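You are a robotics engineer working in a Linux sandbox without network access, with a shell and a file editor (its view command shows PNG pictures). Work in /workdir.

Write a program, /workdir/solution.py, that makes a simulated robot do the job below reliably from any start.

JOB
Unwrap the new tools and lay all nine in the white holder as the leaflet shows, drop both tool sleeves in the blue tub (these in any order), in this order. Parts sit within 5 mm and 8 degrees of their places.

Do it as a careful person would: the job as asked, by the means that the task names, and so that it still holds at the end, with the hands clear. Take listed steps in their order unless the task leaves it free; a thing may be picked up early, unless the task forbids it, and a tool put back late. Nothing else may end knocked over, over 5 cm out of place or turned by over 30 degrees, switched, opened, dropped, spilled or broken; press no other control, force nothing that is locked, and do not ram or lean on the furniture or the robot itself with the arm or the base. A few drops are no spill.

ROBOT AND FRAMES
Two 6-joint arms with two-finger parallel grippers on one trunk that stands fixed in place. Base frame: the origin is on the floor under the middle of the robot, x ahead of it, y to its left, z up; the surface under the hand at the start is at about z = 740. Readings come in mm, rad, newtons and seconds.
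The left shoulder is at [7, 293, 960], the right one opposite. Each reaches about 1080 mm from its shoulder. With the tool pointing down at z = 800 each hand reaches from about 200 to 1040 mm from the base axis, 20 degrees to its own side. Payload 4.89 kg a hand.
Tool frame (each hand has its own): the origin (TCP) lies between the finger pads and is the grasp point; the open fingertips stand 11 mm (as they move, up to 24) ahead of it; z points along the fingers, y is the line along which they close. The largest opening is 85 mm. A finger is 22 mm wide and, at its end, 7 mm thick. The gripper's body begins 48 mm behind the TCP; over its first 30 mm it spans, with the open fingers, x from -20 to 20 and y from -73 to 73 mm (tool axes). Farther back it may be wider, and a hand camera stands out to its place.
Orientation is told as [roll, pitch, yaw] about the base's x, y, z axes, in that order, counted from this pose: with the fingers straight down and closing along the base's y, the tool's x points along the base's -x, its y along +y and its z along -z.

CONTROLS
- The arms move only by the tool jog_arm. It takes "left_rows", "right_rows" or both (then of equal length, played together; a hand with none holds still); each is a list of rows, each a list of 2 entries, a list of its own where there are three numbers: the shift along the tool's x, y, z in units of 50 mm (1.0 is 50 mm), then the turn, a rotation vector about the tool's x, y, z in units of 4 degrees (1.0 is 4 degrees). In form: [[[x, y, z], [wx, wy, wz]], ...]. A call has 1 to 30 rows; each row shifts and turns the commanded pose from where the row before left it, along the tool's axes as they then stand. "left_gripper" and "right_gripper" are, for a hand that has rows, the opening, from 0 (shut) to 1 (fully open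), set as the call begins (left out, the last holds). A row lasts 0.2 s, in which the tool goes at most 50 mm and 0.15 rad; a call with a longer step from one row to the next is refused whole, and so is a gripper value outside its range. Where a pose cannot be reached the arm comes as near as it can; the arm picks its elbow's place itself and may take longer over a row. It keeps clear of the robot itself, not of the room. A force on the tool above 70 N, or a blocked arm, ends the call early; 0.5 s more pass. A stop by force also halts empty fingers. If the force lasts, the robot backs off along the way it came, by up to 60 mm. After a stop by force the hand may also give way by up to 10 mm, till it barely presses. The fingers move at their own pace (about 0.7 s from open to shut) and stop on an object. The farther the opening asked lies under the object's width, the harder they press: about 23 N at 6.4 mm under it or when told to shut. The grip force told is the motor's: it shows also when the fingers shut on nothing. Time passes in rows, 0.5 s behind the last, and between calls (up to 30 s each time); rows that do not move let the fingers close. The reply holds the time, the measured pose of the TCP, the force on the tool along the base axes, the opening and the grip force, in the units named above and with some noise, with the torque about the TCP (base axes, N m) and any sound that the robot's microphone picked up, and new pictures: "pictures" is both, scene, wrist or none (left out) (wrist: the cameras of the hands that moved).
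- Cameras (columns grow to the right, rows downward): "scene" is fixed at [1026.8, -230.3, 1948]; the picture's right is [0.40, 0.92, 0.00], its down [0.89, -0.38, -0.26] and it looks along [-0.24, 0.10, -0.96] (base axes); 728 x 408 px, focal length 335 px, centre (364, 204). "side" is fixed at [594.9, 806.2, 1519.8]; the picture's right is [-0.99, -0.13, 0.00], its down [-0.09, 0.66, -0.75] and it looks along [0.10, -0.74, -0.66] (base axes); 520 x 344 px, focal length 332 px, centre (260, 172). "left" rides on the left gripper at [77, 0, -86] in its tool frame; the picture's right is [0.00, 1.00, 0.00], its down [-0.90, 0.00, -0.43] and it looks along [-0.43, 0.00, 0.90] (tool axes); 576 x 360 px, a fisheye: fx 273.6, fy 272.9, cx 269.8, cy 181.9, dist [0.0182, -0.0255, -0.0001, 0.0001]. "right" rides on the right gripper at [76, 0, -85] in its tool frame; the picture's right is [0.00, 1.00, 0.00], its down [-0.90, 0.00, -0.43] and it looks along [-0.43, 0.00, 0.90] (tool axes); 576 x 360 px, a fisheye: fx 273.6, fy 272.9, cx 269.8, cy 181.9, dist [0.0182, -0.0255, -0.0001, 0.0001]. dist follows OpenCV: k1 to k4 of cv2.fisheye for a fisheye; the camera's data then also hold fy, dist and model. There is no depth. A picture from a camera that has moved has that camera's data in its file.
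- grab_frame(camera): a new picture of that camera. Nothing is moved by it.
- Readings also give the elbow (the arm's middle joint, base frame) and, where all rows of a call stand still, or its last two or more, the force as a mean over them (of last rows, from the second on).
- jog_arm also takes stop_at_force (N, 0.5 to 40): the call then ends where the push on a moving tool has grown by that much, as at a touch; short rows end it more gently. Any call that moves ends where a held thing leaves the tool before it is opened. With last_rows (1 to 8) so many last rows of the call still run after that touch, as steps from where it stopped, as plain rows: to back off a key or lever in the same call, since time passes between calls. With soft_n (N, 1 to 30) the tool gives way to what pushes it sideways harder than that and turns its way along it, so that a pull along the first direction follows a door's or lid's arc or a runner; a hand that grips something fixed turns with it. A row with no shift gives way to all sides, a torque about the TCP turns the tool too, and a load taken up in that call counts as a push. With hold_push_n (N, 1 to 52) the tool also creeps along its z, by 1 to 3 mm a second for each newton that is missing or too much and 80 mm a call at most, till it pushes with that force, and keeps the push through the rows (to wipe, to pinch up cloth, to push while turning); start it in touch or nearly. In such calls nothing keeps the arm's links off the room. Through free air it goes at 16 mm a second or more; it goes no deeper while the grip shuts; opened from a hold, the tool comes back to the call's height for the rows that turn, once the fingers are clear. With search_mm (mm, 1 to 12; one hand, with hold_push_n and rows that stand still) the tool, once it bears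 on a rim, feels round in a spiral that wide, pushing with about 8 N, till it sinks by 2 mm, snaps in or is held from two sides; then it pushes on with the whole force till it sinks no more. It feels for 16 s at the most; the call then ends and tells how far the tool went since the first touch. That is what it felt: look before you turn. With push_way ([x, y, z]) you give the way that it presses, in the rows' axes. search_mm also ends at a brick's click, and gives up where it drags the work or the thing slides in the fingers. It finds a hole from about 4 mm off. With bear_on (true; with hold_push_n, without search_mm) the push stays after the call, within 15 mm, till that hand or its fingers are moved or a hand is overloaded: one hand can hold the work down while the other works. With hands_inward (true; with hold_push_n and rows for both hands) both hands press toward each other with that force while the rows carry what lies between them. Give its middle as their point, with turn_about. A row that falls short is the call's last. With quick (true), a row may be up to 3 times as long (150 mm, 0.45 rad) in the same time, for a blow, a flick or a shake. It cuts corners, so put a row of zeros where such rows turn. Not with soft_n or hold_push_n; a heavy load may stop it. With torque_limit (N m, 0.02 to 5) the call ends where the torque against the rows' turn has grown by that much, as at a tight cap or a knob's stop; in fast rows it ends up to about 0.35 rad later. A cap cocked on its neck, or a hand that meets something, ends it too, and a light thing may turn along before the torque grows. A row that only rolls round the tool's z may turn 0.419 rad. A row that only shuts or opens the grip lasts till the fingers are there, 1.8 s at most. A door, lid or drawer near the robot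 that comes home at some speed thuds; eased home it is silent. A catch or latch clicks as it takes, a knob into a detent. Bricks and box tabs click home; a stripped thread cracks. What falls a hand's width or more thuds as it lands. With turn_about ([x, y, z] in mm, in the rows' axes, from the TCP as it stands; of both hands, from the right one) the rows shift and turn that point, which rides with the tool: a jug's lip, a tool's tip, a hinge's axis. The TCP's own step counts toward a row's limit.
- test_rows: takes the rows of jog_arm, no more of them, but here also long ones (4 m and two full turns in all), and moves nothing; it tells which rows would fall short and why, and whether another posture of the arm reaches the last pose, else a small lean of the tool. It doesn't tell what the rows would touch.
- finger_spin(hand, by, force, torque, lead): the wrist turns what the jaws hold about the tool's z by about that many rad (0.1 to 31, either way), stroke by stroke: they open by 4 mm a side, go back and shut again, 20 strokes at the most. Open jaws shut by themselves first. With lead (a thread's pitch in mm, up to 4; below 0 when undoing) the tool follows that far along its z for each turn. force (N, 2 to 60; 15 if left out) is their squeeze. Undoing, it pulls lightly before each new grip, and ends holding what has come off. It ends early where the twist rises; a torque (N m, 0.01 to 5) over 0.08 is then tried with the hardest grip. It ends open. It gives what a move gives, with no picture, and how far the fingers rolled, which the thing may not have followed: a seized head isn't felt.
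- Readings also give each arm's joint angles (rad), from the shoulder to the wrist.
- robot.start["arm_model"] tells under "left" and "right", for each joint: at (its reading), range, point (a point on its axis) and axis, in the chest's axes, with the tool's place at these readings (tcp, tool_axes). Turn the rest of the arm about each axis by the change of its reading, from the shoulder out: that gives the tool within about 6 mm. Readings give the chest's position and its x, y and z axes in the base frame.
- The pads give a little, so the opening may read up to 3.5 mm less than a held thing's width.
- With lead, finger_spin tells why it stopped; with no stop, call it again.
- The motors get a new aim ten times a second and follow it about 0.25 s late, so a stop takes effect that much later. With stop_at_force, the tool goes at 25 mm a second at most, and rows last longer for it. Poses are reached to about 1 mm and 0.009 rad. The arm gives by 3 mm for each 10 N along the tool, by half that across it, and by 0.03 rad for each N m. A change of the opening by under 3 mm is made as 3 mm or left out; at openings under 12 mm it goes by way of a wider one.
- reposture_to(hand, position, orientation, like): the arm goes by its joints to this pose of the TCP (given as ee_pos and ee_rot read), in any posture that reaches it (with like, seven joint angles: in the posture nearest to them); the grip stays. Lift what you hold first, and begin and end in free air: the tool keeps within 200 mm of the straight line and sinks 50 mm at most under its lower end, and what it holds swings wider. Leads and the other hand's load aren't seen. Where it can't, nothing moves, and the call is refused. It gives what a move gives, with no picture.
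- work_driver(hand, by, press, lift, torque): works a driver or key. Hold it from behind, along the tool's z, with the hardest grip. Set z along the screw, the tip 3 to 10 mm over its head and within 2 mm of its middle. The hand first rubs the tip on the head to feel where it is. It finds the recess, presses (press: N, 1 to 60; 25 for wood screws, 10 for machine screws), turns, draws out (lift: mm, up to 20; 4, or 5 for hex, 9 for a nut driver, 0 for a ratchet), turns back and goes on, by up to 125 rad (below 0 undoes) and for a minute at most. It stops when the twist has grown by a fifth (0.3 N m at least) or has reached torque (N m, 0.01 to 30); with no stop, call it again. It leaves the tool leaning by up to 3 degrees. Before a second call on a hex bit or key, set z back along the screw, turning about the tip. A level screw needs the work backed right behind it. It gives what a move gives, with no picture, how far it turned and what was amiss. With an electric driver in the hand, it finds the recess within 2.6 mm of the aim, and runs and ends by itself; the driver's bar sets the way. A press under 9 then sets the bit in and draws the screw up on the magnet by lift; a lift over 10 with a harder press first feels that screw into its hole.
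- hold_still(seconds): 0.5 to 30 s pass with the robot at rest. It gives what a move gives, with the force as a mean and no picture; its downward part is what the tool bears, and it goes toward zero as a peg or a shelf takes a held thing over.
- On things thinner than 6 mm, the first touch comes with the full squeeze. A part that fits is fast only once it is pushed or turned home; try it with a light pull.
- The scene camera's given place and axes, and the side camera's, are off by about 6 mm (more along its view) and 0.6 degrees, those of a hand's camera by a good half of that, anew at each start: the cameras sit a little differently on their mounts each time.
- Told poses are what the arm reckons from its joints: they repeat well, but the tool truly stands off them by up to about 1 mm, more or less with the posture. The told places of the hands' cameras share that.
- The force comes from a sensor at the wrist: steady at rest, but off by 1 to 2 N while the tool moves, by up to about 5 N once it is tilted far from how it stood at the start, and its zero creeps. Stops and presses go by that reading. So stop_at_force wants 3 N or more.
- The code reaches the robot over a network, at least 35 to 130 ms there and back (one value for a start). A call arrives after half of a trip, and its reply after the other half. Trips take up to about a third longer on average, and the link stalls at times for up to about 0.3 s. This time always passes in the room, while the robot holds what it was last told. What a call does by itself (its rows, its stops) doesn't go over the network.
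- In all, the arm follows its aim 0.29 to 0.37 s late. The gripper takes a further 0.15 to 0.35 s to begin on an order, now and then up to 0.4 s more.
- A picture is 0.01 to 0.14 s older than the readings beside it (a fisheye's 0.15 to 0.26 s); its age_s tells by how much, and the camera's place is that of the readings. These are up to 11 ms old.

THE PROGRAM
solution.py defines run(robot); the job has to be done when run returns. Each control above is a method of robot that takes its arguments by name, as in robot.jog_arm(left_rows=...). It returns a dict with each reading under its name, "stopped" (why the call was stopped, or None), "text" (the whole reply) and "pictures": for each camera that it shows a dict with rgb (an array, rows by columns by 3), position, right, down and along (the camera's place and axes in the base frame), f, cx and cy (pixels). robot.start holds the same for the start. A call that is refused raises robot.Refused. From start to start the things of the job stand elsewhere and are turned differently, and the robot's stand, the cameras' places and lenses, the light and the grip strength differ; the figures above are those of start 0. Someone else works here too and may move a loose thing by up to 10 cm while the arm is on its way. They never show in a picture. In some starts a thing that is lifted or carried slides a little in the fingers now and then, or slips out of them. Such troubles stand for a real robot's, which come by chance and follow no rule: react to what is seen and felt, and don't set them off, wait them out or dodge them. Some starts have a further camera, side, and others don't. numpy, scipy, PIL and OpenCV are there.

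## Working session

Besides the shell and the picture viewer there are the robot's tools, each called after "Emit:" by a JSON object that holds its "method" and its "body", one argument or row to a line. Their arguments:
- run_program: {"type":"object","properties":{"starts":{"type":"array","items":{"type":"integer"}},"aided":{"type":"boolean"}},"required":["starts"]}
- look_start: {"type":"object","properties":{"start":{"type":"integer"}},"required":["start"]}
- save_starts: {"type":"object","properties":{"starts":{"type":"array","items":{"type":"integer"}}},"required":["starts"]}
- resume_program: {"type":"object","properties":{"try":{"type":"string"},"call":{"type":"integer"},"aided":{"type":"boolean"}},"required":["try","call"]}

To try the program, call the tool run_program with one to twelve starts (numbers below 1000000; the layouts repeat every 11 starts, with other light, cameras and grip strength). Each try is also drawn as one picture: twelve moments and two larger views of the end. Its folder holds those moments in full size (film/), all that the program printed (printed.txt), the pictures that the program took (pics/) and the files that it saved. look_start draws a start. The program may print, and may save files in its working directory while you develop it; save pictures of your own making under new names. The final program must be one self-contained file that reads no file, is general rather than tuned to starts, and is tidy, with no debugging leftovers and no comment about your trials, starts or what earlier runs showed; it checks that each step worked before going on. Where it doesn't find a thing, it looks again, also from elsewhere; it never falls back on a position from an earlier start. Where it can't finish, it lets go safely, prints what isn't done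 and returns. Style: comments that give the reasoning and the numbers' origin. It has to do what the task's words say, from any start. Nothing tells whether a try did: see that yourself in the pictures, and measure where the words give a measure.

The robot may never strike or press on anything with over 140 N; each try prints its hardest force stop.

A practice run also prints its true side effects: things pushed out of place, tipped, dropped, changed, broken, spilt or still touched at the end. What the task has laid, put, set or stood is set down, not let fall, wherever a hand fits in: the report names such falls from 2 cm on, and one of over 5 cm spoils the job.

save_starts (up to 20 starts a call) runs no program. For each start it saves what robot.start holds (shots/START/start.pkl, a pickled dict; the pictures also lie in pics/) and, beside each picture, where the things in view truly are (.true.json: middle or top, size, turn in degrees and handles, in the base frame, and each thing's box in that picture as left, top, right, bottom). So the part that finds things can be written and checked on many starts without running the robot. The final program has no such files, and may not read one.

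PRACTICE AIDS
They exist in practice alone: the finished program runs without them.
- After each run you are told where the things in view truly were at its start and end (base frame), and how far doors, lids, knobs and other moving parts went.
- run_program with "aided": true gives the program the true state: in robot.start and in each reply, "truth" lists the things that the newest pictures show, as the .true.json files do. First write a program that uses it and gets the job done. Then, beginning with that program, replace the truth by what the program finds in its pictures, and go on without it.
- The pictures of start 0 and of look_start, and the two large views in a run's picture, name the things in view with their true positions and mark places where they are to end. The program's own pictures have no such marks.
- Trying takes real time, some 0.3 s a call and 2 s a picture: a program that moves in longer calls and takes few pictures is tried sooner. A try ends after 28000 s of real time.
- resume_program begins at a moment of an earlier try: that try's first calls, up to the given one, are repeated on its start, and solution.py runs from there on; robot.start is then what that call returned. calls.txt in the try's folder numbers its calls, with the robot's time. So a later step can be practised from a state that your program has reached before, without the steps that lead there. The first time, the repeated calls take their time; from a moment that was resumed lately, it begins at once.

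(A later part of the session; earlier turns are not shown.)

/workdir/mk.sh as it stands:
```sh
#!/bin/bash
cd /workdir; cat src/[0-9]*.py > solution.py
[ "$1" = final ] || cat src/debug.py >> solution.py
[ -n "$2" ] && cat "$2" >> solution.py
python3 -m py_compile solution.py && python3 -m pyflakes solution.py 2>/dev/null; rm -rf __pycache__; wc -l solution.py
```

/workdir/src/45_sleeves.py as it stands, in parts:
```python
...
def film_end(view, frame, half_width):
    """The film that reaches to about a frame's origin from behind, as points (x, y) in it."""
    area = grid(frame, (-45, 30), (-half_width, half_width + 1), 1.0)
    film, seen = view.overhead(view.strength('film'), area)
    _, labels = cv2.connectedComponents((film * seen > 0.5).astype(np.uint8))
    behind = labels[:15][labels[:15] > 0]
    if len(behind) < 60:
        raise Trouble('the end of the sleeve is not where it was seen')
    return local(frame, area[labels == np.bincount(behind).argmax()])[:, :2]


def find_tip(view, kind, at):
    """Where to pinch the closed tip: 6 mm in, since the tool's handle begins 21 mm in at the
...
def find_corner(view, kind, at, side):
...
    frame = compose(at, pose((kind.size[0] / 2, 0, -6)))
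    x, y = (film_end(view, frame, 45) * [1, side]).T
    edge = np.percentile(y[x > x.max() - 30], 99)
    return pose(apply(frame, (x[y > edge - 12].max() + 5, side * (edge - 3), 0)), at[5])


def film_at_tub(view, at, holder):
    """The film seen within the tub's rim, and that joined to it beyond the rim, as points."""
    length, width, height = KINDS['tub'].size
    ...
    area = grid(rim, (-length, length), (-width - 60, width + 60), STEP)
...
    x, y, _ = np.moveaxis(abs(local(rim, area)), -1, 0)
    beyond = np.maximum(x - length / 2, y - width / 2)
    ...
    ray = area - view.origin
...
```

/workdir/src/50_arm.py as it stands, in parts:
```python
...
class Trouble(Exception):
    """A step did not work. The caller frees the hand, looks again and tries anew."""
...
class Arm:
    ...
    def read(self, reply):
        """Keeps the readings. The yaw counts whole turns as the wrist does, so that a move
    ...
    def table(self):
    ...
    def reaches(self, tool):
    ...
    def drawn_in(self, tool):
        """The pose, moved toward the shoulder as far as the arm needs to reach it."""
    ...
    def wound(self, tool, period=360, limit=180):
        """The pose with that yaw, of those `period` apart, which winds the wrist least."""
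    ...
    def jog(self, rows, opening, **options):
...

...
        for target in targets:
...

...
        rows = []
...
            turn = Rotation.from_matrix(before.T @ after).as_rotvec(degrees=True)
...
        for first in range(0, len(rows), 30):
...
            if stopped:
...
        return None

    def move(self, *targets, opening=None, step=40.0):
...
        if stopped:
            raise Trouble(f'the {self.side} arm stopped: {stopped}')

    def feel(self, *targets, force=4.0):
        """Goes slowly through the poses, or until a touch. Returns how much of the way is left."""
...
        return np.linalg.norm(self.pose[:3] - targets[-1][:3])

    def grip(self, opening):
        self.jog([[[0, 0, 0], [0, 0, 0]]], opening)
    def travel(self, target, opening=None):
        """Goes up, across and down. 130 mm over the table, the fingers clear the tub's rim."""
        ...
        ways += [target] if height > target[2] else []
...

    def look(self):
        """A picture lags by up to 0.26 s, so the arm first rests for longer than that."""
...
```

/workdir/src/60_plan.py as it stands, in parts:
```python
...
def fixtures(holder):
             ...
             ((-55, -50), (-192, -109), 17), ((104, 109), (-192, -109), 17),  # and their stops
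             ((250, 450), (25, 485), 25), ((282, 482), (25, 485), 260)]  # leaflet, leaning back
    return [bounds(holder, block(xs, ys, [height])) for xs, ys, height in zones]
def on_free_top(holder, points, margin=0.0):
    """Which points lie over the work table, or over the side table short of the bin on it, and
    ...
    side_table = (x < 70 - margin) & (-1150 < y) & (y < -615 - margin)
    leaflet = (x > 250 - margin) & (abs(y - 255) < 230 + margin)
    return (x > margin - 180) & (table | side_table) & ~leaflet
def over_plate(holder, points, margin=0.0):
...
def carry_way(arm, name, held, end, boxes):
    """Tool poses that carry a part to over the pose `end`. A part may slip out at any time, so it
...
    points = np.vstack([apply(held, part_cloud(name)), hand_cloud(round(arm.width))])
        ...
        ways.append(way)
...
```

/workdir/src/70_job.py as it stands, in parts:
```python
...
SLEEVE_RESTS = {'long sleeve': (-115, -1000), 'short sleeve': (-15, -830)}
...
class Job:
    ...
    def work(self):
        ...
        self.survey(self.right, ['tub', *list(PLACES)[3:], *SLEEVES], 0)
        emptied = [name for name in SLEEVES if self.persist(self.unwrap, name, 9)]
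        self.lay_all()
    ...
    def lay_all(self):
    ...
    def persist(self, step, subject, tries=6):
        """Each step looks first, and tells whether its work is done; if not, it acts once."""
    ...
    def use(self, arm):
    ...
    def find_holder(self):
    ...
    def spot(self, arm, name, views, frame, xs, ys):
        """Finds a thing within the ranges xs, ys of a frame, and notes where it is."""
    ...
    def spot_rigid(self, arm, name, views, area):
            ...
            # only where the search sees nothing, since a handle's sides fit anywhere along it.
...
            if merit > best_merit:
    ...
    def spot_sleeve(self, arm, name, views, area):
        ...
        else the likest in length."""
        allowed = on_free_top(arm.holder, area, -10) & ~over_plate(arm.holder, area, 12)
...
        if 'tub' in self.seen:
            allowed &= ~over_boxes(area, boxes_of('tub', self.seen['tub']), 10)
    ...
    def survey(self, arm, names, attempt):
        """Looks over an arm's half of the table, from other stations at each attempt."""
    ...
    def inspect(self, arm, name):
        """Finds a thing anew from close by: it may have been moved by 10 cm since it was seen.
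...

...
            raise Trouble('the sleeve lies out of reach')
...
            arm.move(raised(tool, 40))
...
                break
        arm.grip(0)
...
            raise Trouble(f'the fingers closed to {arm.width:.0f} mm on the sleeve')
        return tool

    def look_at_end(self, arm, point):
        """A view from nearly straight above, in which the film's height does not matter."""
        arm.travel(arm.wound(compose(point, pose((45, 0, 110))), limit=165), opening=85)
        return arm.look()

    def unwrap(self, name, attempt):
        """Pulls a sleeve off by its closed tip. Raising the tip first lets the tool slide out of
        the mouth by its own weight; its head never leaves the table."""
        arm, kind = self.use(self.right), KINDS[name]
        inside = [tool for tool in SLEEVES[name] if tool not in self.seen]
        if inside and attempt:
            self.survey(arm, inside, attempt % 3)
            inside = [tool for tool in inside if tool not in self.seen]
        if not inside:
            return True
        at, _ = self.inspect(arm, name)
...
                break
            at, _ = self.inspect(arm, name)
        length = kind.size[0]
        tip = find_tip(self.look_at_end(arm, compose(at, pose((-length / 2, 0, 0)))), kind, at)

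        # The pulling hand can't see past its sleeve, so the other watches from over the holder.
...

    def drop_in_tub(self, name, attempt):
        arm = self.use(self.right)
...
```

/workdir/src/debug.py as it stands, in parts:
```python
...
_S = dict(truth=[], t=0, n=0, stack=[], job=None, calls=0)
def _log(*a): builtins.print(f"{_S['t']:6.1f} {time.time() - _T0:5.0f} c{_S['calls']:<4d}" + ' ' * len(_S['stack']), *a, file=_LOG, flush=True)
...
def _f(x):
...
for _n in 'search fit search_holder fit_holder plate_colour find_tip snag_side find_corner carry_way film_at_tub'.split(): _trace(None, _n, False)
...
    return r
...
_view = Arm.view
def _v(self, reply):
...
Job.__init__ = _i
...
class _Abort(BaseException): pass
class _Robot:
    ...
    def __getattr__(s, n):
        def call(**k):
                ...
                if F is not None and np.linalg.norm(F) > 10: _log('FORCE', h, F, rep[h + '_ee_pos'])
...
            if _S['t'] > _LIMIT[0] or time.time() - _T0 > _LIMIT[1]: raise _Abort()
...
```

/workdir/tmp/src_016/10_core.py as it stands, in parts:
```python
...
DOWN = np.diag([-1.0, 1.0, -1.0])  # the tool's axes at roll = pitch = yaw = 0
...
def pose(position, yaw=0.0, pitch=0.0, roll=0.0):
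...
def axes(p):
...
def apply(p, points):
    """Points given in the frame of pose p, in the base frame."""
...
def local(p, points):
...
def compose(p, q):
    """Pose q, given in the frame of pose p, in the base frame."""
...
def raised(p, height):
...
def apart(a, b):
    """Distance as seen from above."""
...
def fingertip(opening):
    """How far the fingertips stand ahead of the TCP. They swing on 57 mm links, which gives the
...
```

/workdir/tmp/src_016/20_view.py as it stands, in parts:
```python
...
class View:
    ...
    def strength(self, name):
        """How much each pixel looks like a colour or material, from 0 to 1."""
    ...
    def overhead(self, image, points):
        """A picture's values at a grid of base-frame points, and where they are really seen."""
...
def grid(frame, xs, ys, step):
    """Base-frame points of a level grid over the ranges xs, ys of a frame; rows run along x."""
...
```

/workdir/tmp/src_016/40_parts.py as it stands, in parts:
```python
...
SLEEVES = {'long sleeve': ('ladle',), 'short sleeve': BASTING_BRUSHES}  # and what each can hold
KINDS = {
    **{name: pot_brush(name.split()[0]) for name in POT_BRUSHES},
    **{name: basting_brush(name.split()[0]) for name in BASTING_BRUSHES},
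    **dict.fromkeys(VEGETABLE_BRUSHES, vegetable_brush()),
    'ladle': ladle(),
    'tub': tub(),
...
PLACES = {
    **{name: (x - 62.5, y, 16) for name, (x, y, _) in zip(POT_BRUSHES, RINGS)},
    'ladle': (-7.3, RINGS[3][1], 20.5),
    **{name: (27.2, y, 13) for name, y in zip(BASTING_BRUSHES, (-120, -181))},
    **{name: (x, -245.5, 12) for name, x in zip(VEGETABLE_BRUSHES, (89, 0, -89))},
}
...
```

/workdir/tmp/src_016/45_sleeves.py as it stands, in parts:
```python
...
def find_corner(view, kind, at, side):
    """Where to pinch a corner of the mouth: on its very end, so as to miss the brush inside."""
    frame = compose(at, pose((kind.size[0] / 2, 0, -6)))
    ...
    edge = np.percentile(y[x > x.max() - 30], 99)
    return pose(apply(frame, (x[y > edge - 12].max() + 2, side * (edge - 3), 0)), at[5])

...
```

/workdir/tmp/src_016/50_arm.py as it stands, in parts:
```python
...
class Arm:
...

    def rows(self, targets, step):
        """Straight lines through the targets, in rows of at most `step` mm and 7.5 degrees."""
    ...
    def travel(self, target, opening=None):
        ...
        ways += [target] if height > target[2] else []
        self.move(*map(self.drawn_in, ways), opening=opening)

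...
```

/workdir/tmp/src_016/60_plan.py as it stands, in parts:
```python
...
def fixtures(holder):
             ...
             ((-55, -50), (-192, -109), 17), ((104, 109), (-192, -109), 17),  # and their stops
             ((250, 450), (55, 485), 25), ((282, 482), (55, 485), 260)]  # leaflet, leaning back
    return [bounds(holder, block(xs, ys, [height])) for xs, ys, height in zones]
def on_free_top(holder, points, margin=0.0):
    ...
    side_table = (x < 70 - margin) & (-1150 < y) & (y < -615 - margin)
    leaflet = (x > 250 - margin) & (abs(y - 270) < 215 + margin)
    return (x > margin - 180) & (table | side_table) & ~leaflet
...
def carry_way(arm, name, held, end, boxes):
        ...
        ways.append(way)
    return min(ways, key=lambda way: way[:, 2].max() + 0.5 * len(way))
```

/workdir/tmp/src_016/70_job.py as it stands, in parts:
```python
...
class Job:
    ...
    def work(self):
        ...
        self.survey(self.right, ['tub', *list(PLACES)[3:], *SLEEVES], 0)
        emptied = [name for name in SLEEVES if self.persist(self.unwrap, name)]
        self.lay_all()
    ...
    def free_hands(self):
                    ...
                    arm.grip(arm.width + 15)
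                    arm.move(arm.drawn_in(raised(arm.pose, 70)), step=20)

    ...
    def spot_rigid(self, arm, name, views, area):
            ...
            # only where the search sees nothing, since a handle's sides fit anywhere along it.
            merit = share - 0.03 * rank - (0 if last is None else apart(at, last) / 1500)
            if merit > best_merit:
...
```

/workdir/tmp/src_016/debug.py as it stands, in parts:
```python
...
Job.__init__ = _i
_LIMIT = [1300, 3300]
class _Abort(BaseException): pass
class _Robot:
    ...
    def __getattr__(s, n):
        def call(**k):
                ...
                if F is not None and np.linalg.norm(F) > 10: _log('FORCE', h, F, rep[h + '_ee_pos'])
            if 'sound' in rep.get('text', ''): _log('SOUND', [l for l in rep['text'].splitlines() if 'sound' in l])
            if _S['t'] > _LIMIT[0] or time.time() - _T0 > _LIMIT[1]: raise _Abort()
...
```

```bash
cd /workdir && cp -r src tmp/src_016 && python3 - <<'EOF'
import re
def sub(path, old, new, n=1):
    s=open(path).read(); assert s.count(old)>=1, (path, old); 
    if n==1: assert s.count(old)==1, (path, old, s.count(old))
    open(path,'w').write(s.replace(old,new))
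A='src/50_arm.py'
s=open(A).read()
i=s.index("    def rows(self"); j=s.index("    def grip(self")
s=s[:i]+'''    def split(self, targets, step):
        """Straight lines through the targets, as poses at most `step` mm and 7.5 degrees apart."""
        way = [self.pose]
        for target in targets:
            change = target - way[-1]
            count = max(np.linalg.norm(change[:3]) / step, np.linalg.norm(change[3:]) / 7.5, 1)
            way += list(np.linspace(way[-1], target, math.ceil(count) + 1)[1:])
        return way[1:]

    def follow(self, targets, step, opening=None, **options):
        """Goes through the targets, bending the way inward where it would leave the arm's reach.
        Returns why it stopped, if it did."""
        way = [self.pose] + self.split(map(self.drawn_in, self.split(targets, step)), 48)
        rows = []
        for start, end in zip(way, way[1:]):
            before, after = axes(start) @ DOWN, axes(end) @ DOWN
            turn = Rotation.from_matrix(before.T @ after).as_rotvec(degrees=True)
            rows.append([((end - start)[:3] @ before / 50).tolist(), (turn / 4).tolist()])
        for first in range(0, len(rows), 30):
            stopped = self.jog(rows[first:first + 30], opening, **options)
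            if stopped:
                return stopped
            if np.linalg.norm(self.pose - way[min(first + 30, len(rows))]) > 15:
                return 'it fell short'
        return None

    def move(self, *targets, opening=None, step=40.0):
        stopped = self.follow(targets, step, opening)
        if stopped:
            raise Trouble(f'the {self.side} arm stopped: {stopped}')

    def feel(self, *targets, force=4.0):
        """Goes slowly through the poses, or until a touch. Returns how much of the way is left."""
        self.follow(targets, 4.5, stop_at_force=force)
        return np.linalg.norm(self.pose[:3] - targets[-1][:3])

'''+s[j:]
s=s.replace("self.move(*map(self.drawn_in, ways), opening=opening)","self.move(*ways, opening=opening)")
open(A,'w').write(s)

J='src/70_job.py'
s=open(J).read()
# drawn_in is now applied by the arm itself
def strip(s):
    while 'arm.drawn_in(' in s:
        i=s.index('arm.drawn_in('); k=i+len('arm.drawn_in('); d=1; j=k
        while d: d+= (s[j]=='(')-(s[j]==')'); j+=1
        s=s[:i]+s[k:j-1]+s[j:]
    return s
s=strip(s); open(J,'w').write(s)
s=open(J).read()
i=s.index("    def pinch(self"); j=s.index("    def drop_in_tub(self")
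s=s[:i]+'''    def pinch(self, arm, point, opening, gap=0.6, away=0.0):
        """Closes the fingers on film lying on the table; their tips sweep `gap` mm over it. Where
        they land on the tool inside, they try again `away` mm farther on. Returns the hand's pose."""
        first = arm.wound(pose((*point[:2], arm.table + fingertip(0) + gap), point[5]))
        if not arm.reaches(raised(first, 50)):
            raise Trouble('the sleeve lies out of reach')
        arm.travel(raised(first, 85), opening=opening)
        for shift in dict.fromkeys((0, away, 2 * away)):
            tool = compose(first, pose((shift, 0, 0)))
            arm.move(raised(tool, 40))
            if arm.feel(tool, force=5) < 4:
                break
        arm.grip(0)
        if not 0.7 < arm.width < 6:  # pinched film reads over 1 mm, empty fingers read 0
            raise Trouble(f'the fingers closed to {arm.width:.0f} mm on the sleeve')
        return tool

    def look_at_end(self, arm, point):
        """A view from nearly straight above, in which the film's height does not matter."""
        arm.travel(arm.wound(compose(point, pose((45, 0, 110))), limit=165), opening=85)
        return arm.look()

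    def unwrap(self, name, attempt):
        """Pulls a sleeve off by its closed tip. Raising the tip first lets the tool slide out of
        the mouth by its own weight; its head never leaves the table."""
        arm, kind = self.use(self.right), KINDS[name]
        inside = [tool for tool in SLEEVES[name] if tool not in self.seen]
        if inside and attempt:
            self.survey(arm, inside, attempt % 3)
            inside = [tool for tool in inside if tool not in self.seen]
        if not inside:
            return True
        at, _ = self.inspect(arm, name)
        for _ in range(0 if 'ladle' in inside else 4):
            if not self.free_snag(arm, kind, at):
                break
            at, _ = self.inspect(arm, name)
        length = kind.size[0]
        tip = find_tip(self.look_at_end(arm, compose(at, pose((-length / 2, 0, 0)))), kind, at)

        # The pulling hand can't see past its sleeve, so the other watches from over the holder.
        watch = pose((local(arm.holder, at[:3])[0], -190, 200), -90, -25)
        self.left.travel(compose(self.left.holder, watch))
        tool = self.pinch(arm, tip, 40, away=-3)

        def pull(*steps):  # in sleeve's lengths, toward the mouth and up
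            arm.move(*(compose(tool, pose((x * length, 0, z * length))) for x, z in steps), step=20)

        # The ladle's bowl drags on the table. The flat brush needs the sleeve hung upright.
        rise = ((0.1, 0.55),) if 'ladle' in inside else ((0.2, 0.6), (0.6, 1.05), (-0.1, 0.9))
        pull(*rise, (-0.55, 0.47), (-0.95, 0.35))
        del self.seen[name]
        views, reach = [self.left.look()], (-length * 0.8, length * 0.8)
        if all(self.spot(self.left, content, views, at, reach, reach) is None for content in inside):
            # It is hung free, and laid back mouth first, on an arc that keeps it taut.
            pull((-0.3, 1.0), (0.3, 1.3), (1.15, 1.3), (1.1, 1.05), (0.55, 0.92), (0.15, 0.53))
            arm.feel(compose(tool, pose((-8, 0, 4))))
            self.seen[name] = at
            raise Trouble(f'nothing came out of the {name}')

        rest = arm.wound(pose(apply(arm.holder, (*SLEEVE_RESTS[name], 18)), arm.holder[5] + 90))
        try:
            arm.move(raised(rest, 35), step=20)
            arm.feel(rest)
        finally:
            self.seen[name] = compose(pose((*arm.pose[:2], arm.table), arm.pose[5]),
                                      pose((length / 2, 0, kind.rest[0])))
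        arm.grip(30)
        arm.move(raised(rest, 80))
        return True

    def free_snag(self, arm, kind, at):
        """If bristles are caught in the film, lifts that corner of the mouth, so that the brush
        sinks away from it, and lays it down a little farther out. Tells whether any were."""
        view = self.look_at_end(arm, compose(at, pose((kind.size[0] / 2 - 20, 0, 0))))
        side = snag_side(view, kind, at)
        if side:
            tool = self.pinch(arm, find_corner(view, kind, at, side), 25, away=2.5)
            arm.move(*(compose(tool, pose((x, y * side, z)))
                       for x, y, z in ((-30, 10, 90), (-5, 0, 25))), step=20)
            arm.feel(compose(tool, pose((0, 12 * side, 2))))
            arm.grip(25)
            arm.move(raised(arm.pose, 80))
        return bool(side)

'''+s[j:]
open(J,'w').write(s)
sub(J,"self.persist(self.unwrap, name)]","self.persist(self.unwrap, name, 9)]")
sub(J,"merit = share - 0.03 * rank - (0 if last is None else apart(at, last) / 1500)",
      "merit = (share - 0.03 * rank * (name in PLACES)\n                     - (0 if last is None else apart(at, last) / 1500))")
sub(J,"""        allowed = on_free_top(arm.holder, area, -10) & ~over_plate(arm.holder, area, 12)
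""","""        allowed = on_free_top(arm.holder, area, -10) & ~over_plate(arm.holder, area, 12)
        allowed &= local(arm.holder, area)[..., 1] < -20  # well clear of the white leaflet
""")
S='src/45_sleeves.py'
sub(S,'''    """Where to pinch a corner of the mouth: on its very end, so as to miss the brush inside."""''',
      '''    """Where to pinch a corner of the mouth: on its last 6 mm, so as to miss the brush inside."""''')
sub(S,"x[y > edge - 12].max() + 2,","x[y > edge - 12].max() + 5,")
sub(S,"""    film, seen = view.overhead(view.strength('film'), area)
    x, y, _""","""    # The tub's floor has a sheen as bright as film, but stays blue in it.
    film, seen = view.overhead(view.strength('film') * (1 - view.strength('tub')), area)
    x, y, _""")
P='src/60_plan.py'
sub(P,'''    """Tool poses that carry a part to over the pose `end`. A part may slip out at any time, so it
    is kept low: 25 mm over the table, and higher only over higher
    things. Of a straight way and two round a corner, the lowest is taken."""''',
'''    """Tool poses that carry a part to over the pose `end`. A part may slip out at any time, so it
    is kept low: 25 mm over the table, and higher only over higher things. Of a straight way and
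    two round a corner, the lowest within reach is taken."""''')
sub(P,"return min(ways, key=lambda way: way[:, 2].max() + 0.5 * len(way))",
      "return min(ways, key=lambda way: (not all(map(arm.reaches, way)),\n                                      way[:, 2].max() + 0.5 * len(way)))")
sub(P,"((250, 450), (55, 485), 25), ((282, 482), (55, 485), 260)]","((250, 450), (25, 485), 25), ((282, 482), (25, 485), 260)]")
sub(P,"(abs(y - 270) < 215 + margin)","(abs(y - 255) < 230 + margin)")
D='src/debug.py'
sub(D,"_view = Arm.view","""_follow = Arm.follow
def _fo(self, targets, step, opening=None, **k):
    targets = list(targets); r = _follow(self, targets, step, opening, **k)
    miss = self.pose - self.drawn_in(targets[-1])
    if r == 'it fell short' or (not r and np.linalg.norm(miss) > 4): _log('SHORT', r, _f(miss), _f(targets[-1]))
    return r
Arm.follow = _fo
_view = Arm.view""")
sub(D,"if 'sound' in rep.get('text', ''): _log('SOUND', [l for l in rep['text'].splitlines() if 'sound' in l])",
      "if any(w in rep.get('text', '') for w in ('sound', 'thud', 'heard')): _log('SOUND', [l for l in rep['text'].splitlines() if any(w in l for w in ('sound', 'thud', 'heard'))])")
sub(D,"_LIMIT = [1300, 3300]","_LIMIT = [1600, 4200]")
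EOF
cat > dev/t_snag.py <<'EOF'
def _work(self):
    self.find_holder()
    for arm in self.arms: self.persist(self.calibrate, arm)
    self.survey(self.right, ['tub', *list(PLACES)[3:], *SLEEVES], 0)
    ok = self.persist(self.unwrap, 'short sleeve', 3)
    self.todo = [] if ok else ['unwrap']
Job.work = _work
_ss = snag_side
def snag_side(view, kind, at):
    mouth = compose(at, pose((kind.size[0] / 2, 0, -4)))
    def yellow(xs, ys):
        values, seen = view.overhead(view.strength('yellow'), grid(mouth, xs, ys, 1.0)); return round((values * seen).sum())
    _log('yellow', yellow((-40, 5), (20, 42)), yellow((-40, 5), (-42, -20)), yellow((0, 25), (-15, 15)), [(t['centre'], t['yaw']) for t in _S['truth'] if 'cream' in t['name']])
    return _ss(view, kind, at)
EOF
./mk.sh dev dev/t_snag.py; sed -n '/def drop_in_tub/,/def over_tub/p' src/70_job.py | grep -n "way" 
```

```text
1589 solution.py
20:        # The way passes beside the holder, lest a slip put white on white.
22:        way = [raised(tool, 150)]
23:        way += [pose(apply(arm.holder, (x, y, 190)), turn)
26:            arm.move(*way, arm.aimed(pose(raised(at, 150)[:3], yaw), 30), step=20)
```

Emit:
{"method": "run_program", "body": {
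  "starts": [86,97,108,119,130,141,152,163,174,185],
  "aided": true
}}

```text
start 86: the program ran to its end; ended at 164 s after 102 calls; force stops 0; side effects: none; picture: runs/017_start86/film.png
truly, at the start (base frame, mm): blue-handled pot brush middle [555.0, 376.0, 754.0], turned 86.0 degrees; green-handled pot brush middle [690.0, 386.0, 754.0], turned 89.0 degrees; orange-handled pot brush middle [812.0, 381.0, 754.0], turned 90.0 degrees; gravy ladle middle [563.0, -443.0, 746.0], turned 90.0 degrees; cream basting brush middle [667.0, -423.0, 746.0], turned 84.0 degrees; red basting brush middle [702.0, -564.0, 746.0], turned -11.0 degrees; teal vegetable brush middle [763.0, -403.0, 752.0], turned 160.0 degrees; teal vegetable brush middle [888.0, -445.0, 752.0], turned -134.0 degrees; teal vegetable brush middle [877.0, -545.0, 752.0], turned 171.0 degrees; tool sleeve middle [563.0, -455.0, 746.0]; blue tub middle [1012.0, -184.0, 777.0], turned 51.0 degrees; tool sleeve middle [665.0, -427.0, 746.0]
truly, at the end (base frame, mm): blue-handled pot brush middle [555.0, 376.0, 754.0], turned 86.0 degrees; green-handled pot brush middle [690.0, 386.0, 754.0], turned 89.0 degrees; orange-handled pot brush middle [812.0, 381.0, 754.0], turned 90.0 degrees; gravy ladle middle [563.0, -443.0, 746.0], turned 90.0 degrees; cream basting brush middle [666.0, -398.0, 746.0], turned 81.0 degrees; red basting brush middle [702.0, -564.0, 746.0], turned -11.0 degrees; teal vegetable brush middle [763.0, -403.0, 752.0], turned 160.0 degrees; teal vegetable brush middle [888.0, -445.0, 752.0], turned -134.0 degrees; teal vegetable brush middle [877.0, -545.0, 752.0], turned 171.0 degrees; tool sleeve middle [563.0, -455.0, 746.0]; blue tub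 middle [1012.0, -184.0, 777.0], turned 51.0 degrees; tool sleeve middle [637.0, -775.0, 753.0]
All done.

start 97: the program ran to its end; ended at 163 s after 102 calls; force stops 0; side effects: none; picture: runs/017_start97/film.png
truly, at the start (base frame, mm): blue-handled pot brush middle [555.0, 376.0, 754.0], turned 86.0 degrees; green-handled pot brush middle [690.0, 386.0, 754.0], turned 89.0 degrees; orange-handled pot brush middle [811.0, 381.0, 754.0], turned 90.0 degrees; gravy ladle middle [563.0, -442.0, 746.0], turned 90.0 degrees; cream basting brush middle [667.0, -422.0, 746.0], turned 84.0 degrees; red basting brush middle [702.0, -564.0, 746.0], turned -11.0 degrees; teal vegetable brush middle [764.0, -403.0, 752.0], turned 160.0 degrees; teal vegetable brush middle [888.0, -445.0, 752.0], turned -134.0 degrees; teal vegetable brush middle [878.0, -544.0, 752.0], turned 171.0 degrees; tool sleeve middle [563.0, -455.0, 746.0]; blue tub middle [1012.0, -184.0, 777.0], turned 51.0 degrees; tool sleeve middle [665.0, -427.0, 746.0]
truly, at the end (base frame, mm): blue-handled pot brush middle [555.0, 376.0, 754.0], turned 86.0 degrees; green-handled pot brush middle [690.0, 386.0, 754.0], turned 89.0 degrees; orange-handled pot brush middle [811.0, 381.0, 754.0], turned 90.0 degrees; gravy ladle middle [563.0, -442.0, 746.0], turned 90.0 degrees; cream basting brush middle [679.0, -396.0, 746.0], turned 90.0 degrees; red basting brush middle [702.0, -564.0, 746.0], turned -11.0 degrees; teal vegetable brush middle [764.0, -403.0, 752.0], turned 160.0 degrees; teal vegetable brush middle [888.0, -445.0, 752.0], turned -134.0 degrees; teal vegetable brush middle [878.0, -544.0, 752.0], turned 171.0 degrees; tool sleeve middle [563.0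, -455.0, 746.0]; blue tub middle [1012.0, -184.0, 777.0], turned 51.0 degrees; tool sleeve middle [647.0, -773.0, 750.0]
All done.

start 108: the program ran to its end; ended at 206 s after 135 calls; force stops 0; side effects: none; picture: runs/017_start108/film.png
truly, at the start (base frame, mm): blue-handled pot brush middle [555.0, 376.0, 754.0], turned 86.0 degrees; green-handled pot brush middle [690.0, 386.0, 754.0], turned 89.0 degrees; orange-handled pot brush middle [812.0, 381.0, 754.0], turned 90.0 degrees; gravy ladle middle [563.0, -443.0, 746.0], turned 90.0 degrees; cream basting brush middle [667.0, -423.0, 746.0], turned 84.0 degrees; red basting brush middle [702.0, -564.0, 746.0], turned -11.0 degrees; teal vegetable brush middle [763.0, -403.0, 752.0], turned 160.0 degrees; teal vegetable brush middle [888.0, -445.0, 752.0], turned -134.0 degrees; teal vegetable brush middle [877.0, -545.0, 752.0], turned 171.0 degrees; tool sleeve middle [563.0, -455.0, 746.0]; blue tub middle [1012.0, -184.0, 777.0], turned 51.0 degrees; tool sleeve middle [665.0, -427.0, 746.0]
truly, at the end (base frame, mm): blue-handled pot brush middle [555.0, 376.0, 754.0], turned 86.0 degrees; green-handled pot brush middle [690.0, 386.0, 754.0], turned 89.0 degrees; orange-handled pot brush middle [812.0, 381.0, 754.0], turned 90.0 degrees; gravy ladle middle [563.0, -443.0, 746.0], turned 90.0 degrees; cream basting brush middle [679.0, -396.0, 746.0], turned 84.0 degrees; red basting brush middle [702.0, -564.0, 746.0], turned -11.0 degrees; teal vegetable brush middle [763.0, -403.0, 752.0], turned 160.0 degrees; teal vegetable brush middle [888.0, -445.0, 752.0], turned -134.0 degrees; teal vegetable brush middle [877.0, -545.0, 752.0], turned 171.0 degrees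; tool sleeve middle [563.0, -455.0, 746.0]; blue tub middle [1012.0, -184.0, 777.0], turned 51.0 degrees; tool sleeve middle [633.0, -771.0, 757.0]
Trying again: the fingers closed to 0 mm on the sleeve
All done.

start 119: the program ran to its end; ended at 167 s after 102 calls; force stops 0; side effects: none; picture: runs/017_start119/film.png
truly, at the start (base frame, mm): blue-handled pot brush middle [555.0, 376.0, 754.0], turned 86.0 degrees; green-handled pot brush middle [690.0, 386.0, 754.0], turned 89.0 degrees; orange-handled pot brush middle [812.0, 381.0, 754.0], turned 90.0 degrees; gravy ladle middle [563.0, -443.0, 746.0], turned 90.0 degrees; cream basting brush middle [667.0, -423.0, 746.0], turned 84.0 degrees; red basting brush middle [702.0, -564.0, 746.0], turned -11.0 degrees; teal vegetable brush middle [763.0, -403.0, 752.0], turned 160.0 degrees; teal vegetable brush middle [888.0, -445.0, 752.0], turned -134.0 degrees; teal vegetable brush middle [877.0, -545.0, 752.0], turned 171.0 degrees; tool sleeve middle [563.0, -455.0, 746.0]; blue tub middle [1012.0, -184.0, 777.0], turned 51.0 degrees; tool sleeve middle [665.0, -427.0, 746.0]
truly, at the end (base frame, mm): blue-handled pot brush middle [555.0, 376.0, 754.0], turned 86.0 degrees; green-handled pot brush middle [690.0, 386.0, 754.0], turned 89.0 degrees; orange-handled pot brush middle [812.0, 381.0, 754.0], turned 90.0 degrees; gravy ladle middle [563.0, -443.0, 746.0], turned 90.0 degrees; cream basting brush middle [667.0, -397.0, 746.0], turned 82.0 degrees; red basting brush middle [702.0, -564.0, 746.0], turned -11.0 degrees; teal vegetable brush middle [763.0, -403.0, 752.0], turned 160.0 degrees; teal vegetable brush middle [888.0, -445.0, 752.0], turned -134.0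 degrees; teal vegetable brush middle [877.0, -545.0, 752.0], turned 171.0 degrees; tool sleeve middle [563.0, -455.0, 746.0]; blue tub middle [1012.0, -184.0, 777.0], turned 51.0 degrees; tool sleeve middle [638.0, -773.0, 750.0]
All done.

start 130: the program ran to its end; ended at 164 s after 102 calls; force stops 0; side effects: none; picture: runs/017_start130/film.png
truly, at the start (base frame, mm): blue-handled pot brush middle [555.0, 376.0, 754.0], turned 86.0 degrees; green-handled pot brush middle [690.0, 386.0, 754.0], turned 89.0 degrees; orange-handled pot brush middle [811.0, 381.0, 754.0], turned 90.0 degrees; gravy ladle middle [563.0, -442.0, 746.0], turned 90.0 degrees; cream basting brush middle [667.0, -422.0, 746.0], turned 84.0 degrees; red basting brush middle [702.0, -564.0, 746.0], turned -11.0 degrees; teal vegetable brush middle [764.0, -403.0, 752.0], turned 160.0 degrees; teal vegetable brush middle [888.0, -445.0, 752.0], turned -134.0 degrees; teal vegetable brush middle [878.0, -544.0, 752.0], turned 171.0 degrees; tool sleeve middle [563.0, -455.0, 746.0]; blue tub middle [1012.0, -184.0, 777.0], turned 51.0 degrees; tool sleeve middle [665.0, -427.0, 746.0]
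truly, at the end (base frame, mm): blue-handled pot brush middle [555.0, 376.0, 754.0], turned 86.0 degrees; green-handled pot brush middle [690.0, 386.0, 754.0], turned 89.0 degrees; orange-handled pot brush middle [811.0, 381.0, 754.0], turned 90.0 degrees; gravy ladle middle [563.0, -442.0, 746.0], turned 90.0 degrees; cream basting brush middle [667.0, -397.0, 746.0], turned 79.0 degrees; red basting brush middle [702.0, -564.0, 746.0], turned -11.0 degrees; teal vegetable brush middle [764.0, -403.0, 752.0], turned 160.0 degrees; teal vegetable brush middle [888.0, -445.0, 752.0], turned -134.0 degrees; teal vegetable brush middle [878.0, -544.0, 752.0], turned 171.0 degrees; tool sleeve middle [563.0, -455.0, 746.0]; blue tub middle [1012.0, -184.0, 777.0], turned 51.0 degrees; tool sleeve middle [642.0, -783.0, 754.0]
All done.

start 141: the program ran to its end; ended at 174 s after 102 calls; force stops 0; side effects: none; picture: runs/017_start141/film.png
truly, at the start (base frame, mm): blue-handled pot brush middle [555.0, 376.0, 754.0], turned 86.0 degrees; green-handled pot brush middle [690.0, 386.0, 754.0], turned 89.0 degrees; orange-handled pot brush middle [811.0, 381.0, 754.0], turned 90.0 degrees; gravy ladle middle [563.0, -442.0, 746.0], turned 90.0 degrees; cream basting brush middle [667.0, -422.0, 746.0], turned 84.0 degrees; red basting brush middle [702.0, -564.0, 746.0], turned -11.0 degrees; teal vegetable brush middle [764.0, -403.0, 752.0], turned 160.0 degrees; teal vegetable brush middle [888.0, -445.0, 752.0], turned -134.0 degrees; teal vegetable brush middle [878.0, -544.0, 752.0], turned 171.0 degrees; tool sleeve middle [563.0, -455.0, 746.0]; blue tub middle [1012.0, -184.0, 777.0], turned 51.0 degrees; tool sleeve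 middle [665.0, -427.0, 746.0]
truly, at the end (base frame, mm): blue-handled pot brush middle [555.0, 376.0, 754.0], turned 86.0 degrees; green-handled pot brush middle [690.0, 386.0, 754.0], turned 89.0 degrees; orange-handled pot brush middle [811.0, 381.0, 754.0], turned 90.0 degrees; gravy ladle middle [563.0, -442.0, 746.0], turned 90.0 degrees; cream basting brush middle [671.0, -377.0, 746.0], turned 84.0 degrees; red basting brush middle [702.0, -564.0, 746.0], turned -11.0 degrees; teal vegetable brush middle [764.0, -403.0, 752.0], turned 160.0 degrees; teal vegetable brush middle [888.0, -445.0, 752.0], turned -134.0 degrees; teal vegetable brush middle [878.0, -544.0, 752.0], turned 171.0 degrees; tool sleeve middle [563.0, -455.0, 746.0]; blue tub middle [1012.0, -184.0, 777.0], turned 51.0 degrees; tool sleeve middle [640.0, -774.0, 749.0]
All done.

start 152: the program ran to its end; ended at 173 s after 102 calls; force stops 0; side effects: none; picture: runs/017_start152/film.png
truly, at the start (base frame, mm): blue-handled pot brush middle [555.0, 376.0, 754.0], turned 86.0 degrees; green-handled pot brush middle [690.0, 386.0, 754.0], turned 89.0 degrees; orange-handled pot brush middle [811.0, 381.0, 754.0], turned 90.0 degrees; gravy ladle middle [563.0, -442.0, 746.0], turned 90.0 degrees; cream basting brush middle [667.0, -422.0, 746.0], turned 84.0 degrees; red basting brush middle [702.0, -564.0, 746.0], turned -11.0 degrees; teal vegetable brush middle [764.0, -403.0, 752.0], turned 160.0 degrees; teal vegetable brush middle [888.0, -445.0, 752.0], turned -134.0 degrees; teal vegetable brush middle [878.0, -544.0, 752.0], turned 171.0 degrees; tool sleeve middle [563.0, -455.0, 746.0]; blue tub middle [1012.0, -184.0, 777.0], turned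 51.0 degrees; tool sleeve middle [665.0, -427.0, 746.0]; tool row leaflet middle [979.0, 226.0, 873.0], turned -88.0 degrees
truly, at the end (base frame, mm): blue-handled pot brush middle [555.0, 376.0, 754.0], turned 86.0 degrees; green-handled pot brush middle [690.0, 386.0, 754.0], turned 89.0 degrees; orange-handled pot brush middle [811.0, 381.0, 754.0], turned 90.0 degrees; gravy ladle middle [563.0, -442.0, 746.0], turned 90.0 degrees; cream basting brush middle [682.0, -384.0, 746.0], turned 90.0 degrees; red basting brush middle [702.0, -564.0, 746.0], turned -11.0 degrees; teal vegetable brush middle [764.0, -403.0, 752.0], turned 160.0 degrees; teal vegetable brush middle [888.0, -445.0, 752.0], turned -134.0 degrees; teal vegetable brush middle [878.0, -544.0, 752.0], turned 171.0 degrees; tool sleeve middle [563.0, -455.0, 746.0]; blue tub middle [1012.0, -184.0, 777.0], turned 51.0 degrees; tool sleeve middle [645.0, -777.0, 749.0]
All done.

start 163: the program ran to its end; ended at 172 s after 102 calls; force stops 0; side effects: none; picture: runs/017_start163/film.png
truly, at the start (base frame, mm): blue-handled pot brush middle [555.0, 376.0, 754.0], turned 86.0 degrees; green-handled pot brush middle [690.0, 386.0, 754.0], turned 89.0 degrees; orange-handled pot brush middle [812.0, 381.0, 754.0], turned 90.0 degrees; gravy ladle middle [563.0, -443.0, 746.0], turned 90.0 degrees; cream basting brush middle [667.0, -423.0, 746.0], turned 84.0 degrees; red basting brush middle [702.0, -564.0, 746.0], turned -11.0 degrees; teal vegetable brush middle [763.0, -403.0, 752.0], turned 160.0 degrees; teal vegetable brush middle [888.0, -445.0, 752.0], turned -134.0 degrees; teal vegetable brush middle [877.0, -545.0, 752.0], turned 171.0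 degrees; tool sleeve middle [563.0, -455.0, 746.0]; blue tub middle [1012.0, -184.0, 777.0], turned 51.0 degrees; tool sleeve middle [665.0, -427.0, 746.0]
truly, at the end (base frame, mm): blue-handled pot brush middle [555.0, 376.0, 754.0], turned 86.0 degrees; green-handled pot brush middle [690.0, 386.0, 754.0], turned 89.0 degrees; orange-handled pot brush middle [812.0, 381.0, 754.0], turned 90.0 degrees; gravy ladle middle [563.0, -443.0, 746.0], turned 90.0 degrees; cream basting brush middle [666.0, -387.0, 746.0], turned 81.0 degrees; red basting brush middle [702.0, -564.0, 746.0], turned -11.0 degrees; teal vegetable brush middle [763.0, -403.0, 752.0], turned 160.0 degrees; teal vegetable brush middle [888.0, -445.0, 752.0], turned -134.0 degrees; teal vegetable brush middle [877.0, -545.0, 752.0], turned 171.0 degrees; tool sleeve middle [563.0, -455.0, 746.0]; blue tub middle [1012.0, -184.0, 777.0], turned 51.0 degrees; tool sleeve middle [637.0, -771.0, 759.0]
All done.

start 174: the program ran to its end; ended at 170 s after 102 calls; force stops 0; side effects: none; picture: runs/017_start174/film.png
truly, at the start (base frame, mm): blue-handled pot brush middle [555.0, 376.0, 754.0], turned 86.0 degrees; green-handled pot brush middle [690.0, 386.0, 754.0], turned 89.0 degrees; orange-handled pot brush middle [812.0, 381.0, 754.0], turned 90.0 degrees; gravy ladle middle [563.0, -443.0, 746.0], turned 90.0 degrees; cream basting brush middle [667.0, -423.0, 746.0], turned 84.0 degrees; red basting brush middle [702.0, -564.0, 746.0], turned -11.0 degrees; teal vegetable brush middle [763.0, -403.0, 752.0], turned 160.0 degrees; teal vegetable brush middle [888.0, -445.0, 752.0], turned -134.0 degrees; teal vegetable brush middle [877.0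, -545.0, 752.0], turned 171.0 degrees; tool sleeve middle [563.0, -455.0, 746.0]; blue tub middle [1012.0, -184.0, 777.0], turned 51.0 degrees; tool sleeve middle [665.0, -427.0, 746.0]
truly, at the end (base frame, mm): blue-handled pot brush middle [555.0, 376.0, 754.0], turned 86.0 degrees; green-handled pot brush middle [690.0, 386.0, 754.0], turned 89.0 degrees; orange-handled pot brush middle [812.0, 381.0, 754.0], turned 90.0 degrees; gravy ladle middle [563.0, -443.0, 746.0], turned 90.0 degrees; cream basting brush middle [670.0, -392.0, 746.0], turned 83.0 degrees; red basting brush middle [702.0, -564.0, 746.0], turned -11.0 degrees; teal vegetable brush middle [763.0, -403.0, 752.0], turned 160.0 degrees; teal vegetable brush middle [888.0, -445.0, 752.0], turned -134.0 degrees; teal vegetable brush middle [877.0, -545.0, 752.0], turned 171.0 degrees; tool sleeve middle [563.0, -455.0, 746.0]; blue tub middle [1012.0, -184.0, 777.0], turned 51.0 degrees; tool sleeve middle [648.0, -775.0, 749.0]
All done.

start 185: the program ran to its end; ended at 172 s after 102 calls; force stops 0; side effects: none; picture: runs/017_start185/film.png
truly, at the start (base frame, mm): blue-handled pot brush middle [555.0, 376.0, 754.0], turned 86.0 degrees; green-handled pot brush middle [690.0, 386.0, 754.0], turned 89.0 degrees; orange-handled pot brush middle [811.0, 381.0, 754.0], turned 90.0 degrees; gravy ladle middle [563.0, -442.0, 746.0], turned 90.0 degrees; cream basting brush middle [667.0, -422.0, 746.0], turned 84.0 degrees; red basting brush middle [702.0, -564.0, 746.0], turned -11.0 degrees; teal vegetable brush middle [764.0, -403.0, 752.0], turned 160.0 degrees; teal vegetable brush middle [888.0, -445.0, 752.0], turned -134.0 degrees; teal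 vegetable brush middle [878.0, -544.0, 752.0], turned 171.0 degrees; tool sleeve middle [563.0, -455.0, 746.0]; blue tub middle [1012.0, -184.0, 777.0], turned 51.0 degrees; tool sleeve middle [665.0, -427.0, 746.0]
truly, at the end (base frame, mm): blue-handled pot brush middle [555.0, 376.0, 754.0], turned 86.0 degrees; green-handled pot brush middle [690.0, 386.0, 754.0], turned 89.0 degrees; orange-handled pot brush middle [811.0, 381.0, 754.0], turned 90.0 degrees; gravy ladle middle [563.0, -442.0, 746.0], turned 90.0 degrees; cream basting brush middle [672.0, -395.0, 746.0], turned 80.0 degrees; red basting brush middle [702.0, -564.0, 746.0], turned -11.0 degrees; teal vegetable brush middle [764.0, -403.0, 752.0], turned 160.0 degrees; teal vegetable brush middle [888.0, -445.0, 752.0], turned -134.0 degrees; teal vegetable brush middle [878.0, -544.0, 752.0], turned 171.0 degrees; tool sleeve middle [563.0, -455.0, 746.0]; blue tub middle [1012.0, -184.0, 777.0], turned 51.0 degrees; tool sleeve middle [625.0, -778.0, 756.0]
All done.
```

```bash
cd /workdir
for r in runs/017_start*; do echo -n "${r#runs/017_start}: "; awk '/> unwrap/{f=1} f' $r/log.txt | grep -E "yellow|feel|grip 0 |SHORT|SOUND|FORCE" | sed -E 's/^.*(yellow [0-9]+ [0-9]+ [0-9]+).*/\1/; s/^.*feel.*left ([0-9]+).*/f\1/; s/^.*grip 0 -> /g/' | tr '\n' ' '; echo; done; grep -h SHORT runs/017*/log.txt | head
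```

```text
108: yellow 0 65 0 f0 g0.0 yellow 0 59 0 f0 g1.1 f0 yellow 0 0 0 f0 g1.5 f0 
119: yellow 0 67 0 f0 g1.2 f1 yellow 0 0 0 f0 g1.6 f1 
130: yellow 0 71 0 f0 g1.1 f0 yellow 0 0 0 f0 g1.5 f0 
141: yellow 0 71 0 f1 g1.3 f0 yellow 0 0 0 f0 g1.6 f0 
152: yellow 0 69 0 f0 g1.0 f0 yellow 0 0 0  139.8   266 c89    SHORT None [-4.8, -0.8, 0.1, 0.0, 0.2, -0.5] [688.0, -202.3, 949.6, -0.0, -25.0, -89.8] f0 g1.8 f0 
163: yellow 0 65 0 f0 g1.3 f0 yellow 0 0 0 f0 g1.6 f0 
174: yellow 0 76 0 f0 g1.2 f0 yellow 0 0 0 f0 g1.5 f0 
185: yellow 0 66 0 f0 g1.3 f0 yellow 0 0 0 f0 g1.5 f0 
86: yellow 0 68 0 f1 g1.1 f0 yellow 0 0 0 f0 g1.4 f0 
97: yellow 0 71 0 f0 g1.1 f0 yellow 0 0 0 f0 g1.5 f1 
 139.8   266 c89    SHORT None [-4.8, -0.8, 0.1, 0.0, 0.2, -0.5] [688.0, -202.3, 949.6, -0.0, -25.0, -89.8]
```

```bash
cd /workdir && sed -i 's/x\[y > edge - 12\].max() + 5,/x[y > edge - 12].max() + 4.5,/' src/45_sleeves.py && cat > dev/t_drop.py <<'EOF'
def print(*a): _log('PRINT', *a)
_LIMIT[:] = [2400, 4200]
def _work(self):
    self.find_holder()
    for arm in self.arms: self.persist(self.calibrate, arm)
    self.survey(self.right, ['tub', *list(PLACES)[3:], *SLEEVES], 0)
    for name in SLEEVES: self.persist(self.unwrap, name, 9)
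    self.lay_all(); self.lay_all()
    builtins.print([t for t in self.todo if 'lay' in t], len(_dropped))
Job.work = _work
_dropped = []
_move = Arm.move
def _mv(self, *targets, opening=None, step=40.0):
    name = _S.get('subject')
    if _S['stack'][-1:] == ['put'] and step == 25 and name not in _dropped:
        rng = np.random.default_rng(int(abs(_S['job'].robot.start['left_ee_pos'][0]) * 10) + _S['calls'])
        if rng.random() < 0.6 and len(targets) > 6:
            _dropped.append(name)
            k = int(rng.integers(len(targets) // 3, len(targets) - 1))
            _move(self, *targets[:k], step=step)
            try: _move(self, *targets[k:k + 4], step=step, opening=self.width + 8)
            except Trouble: pass
            _log('DROP', name, k, len(targets), _f(self.pose))
            raise Trouble('test drop')
    return _move(self, *targets, opening=opening, step=step)
Arm.move = _mv
EOF
./mk.sh dev dev/t_drop.py
```

```text
1601 solution.py
```

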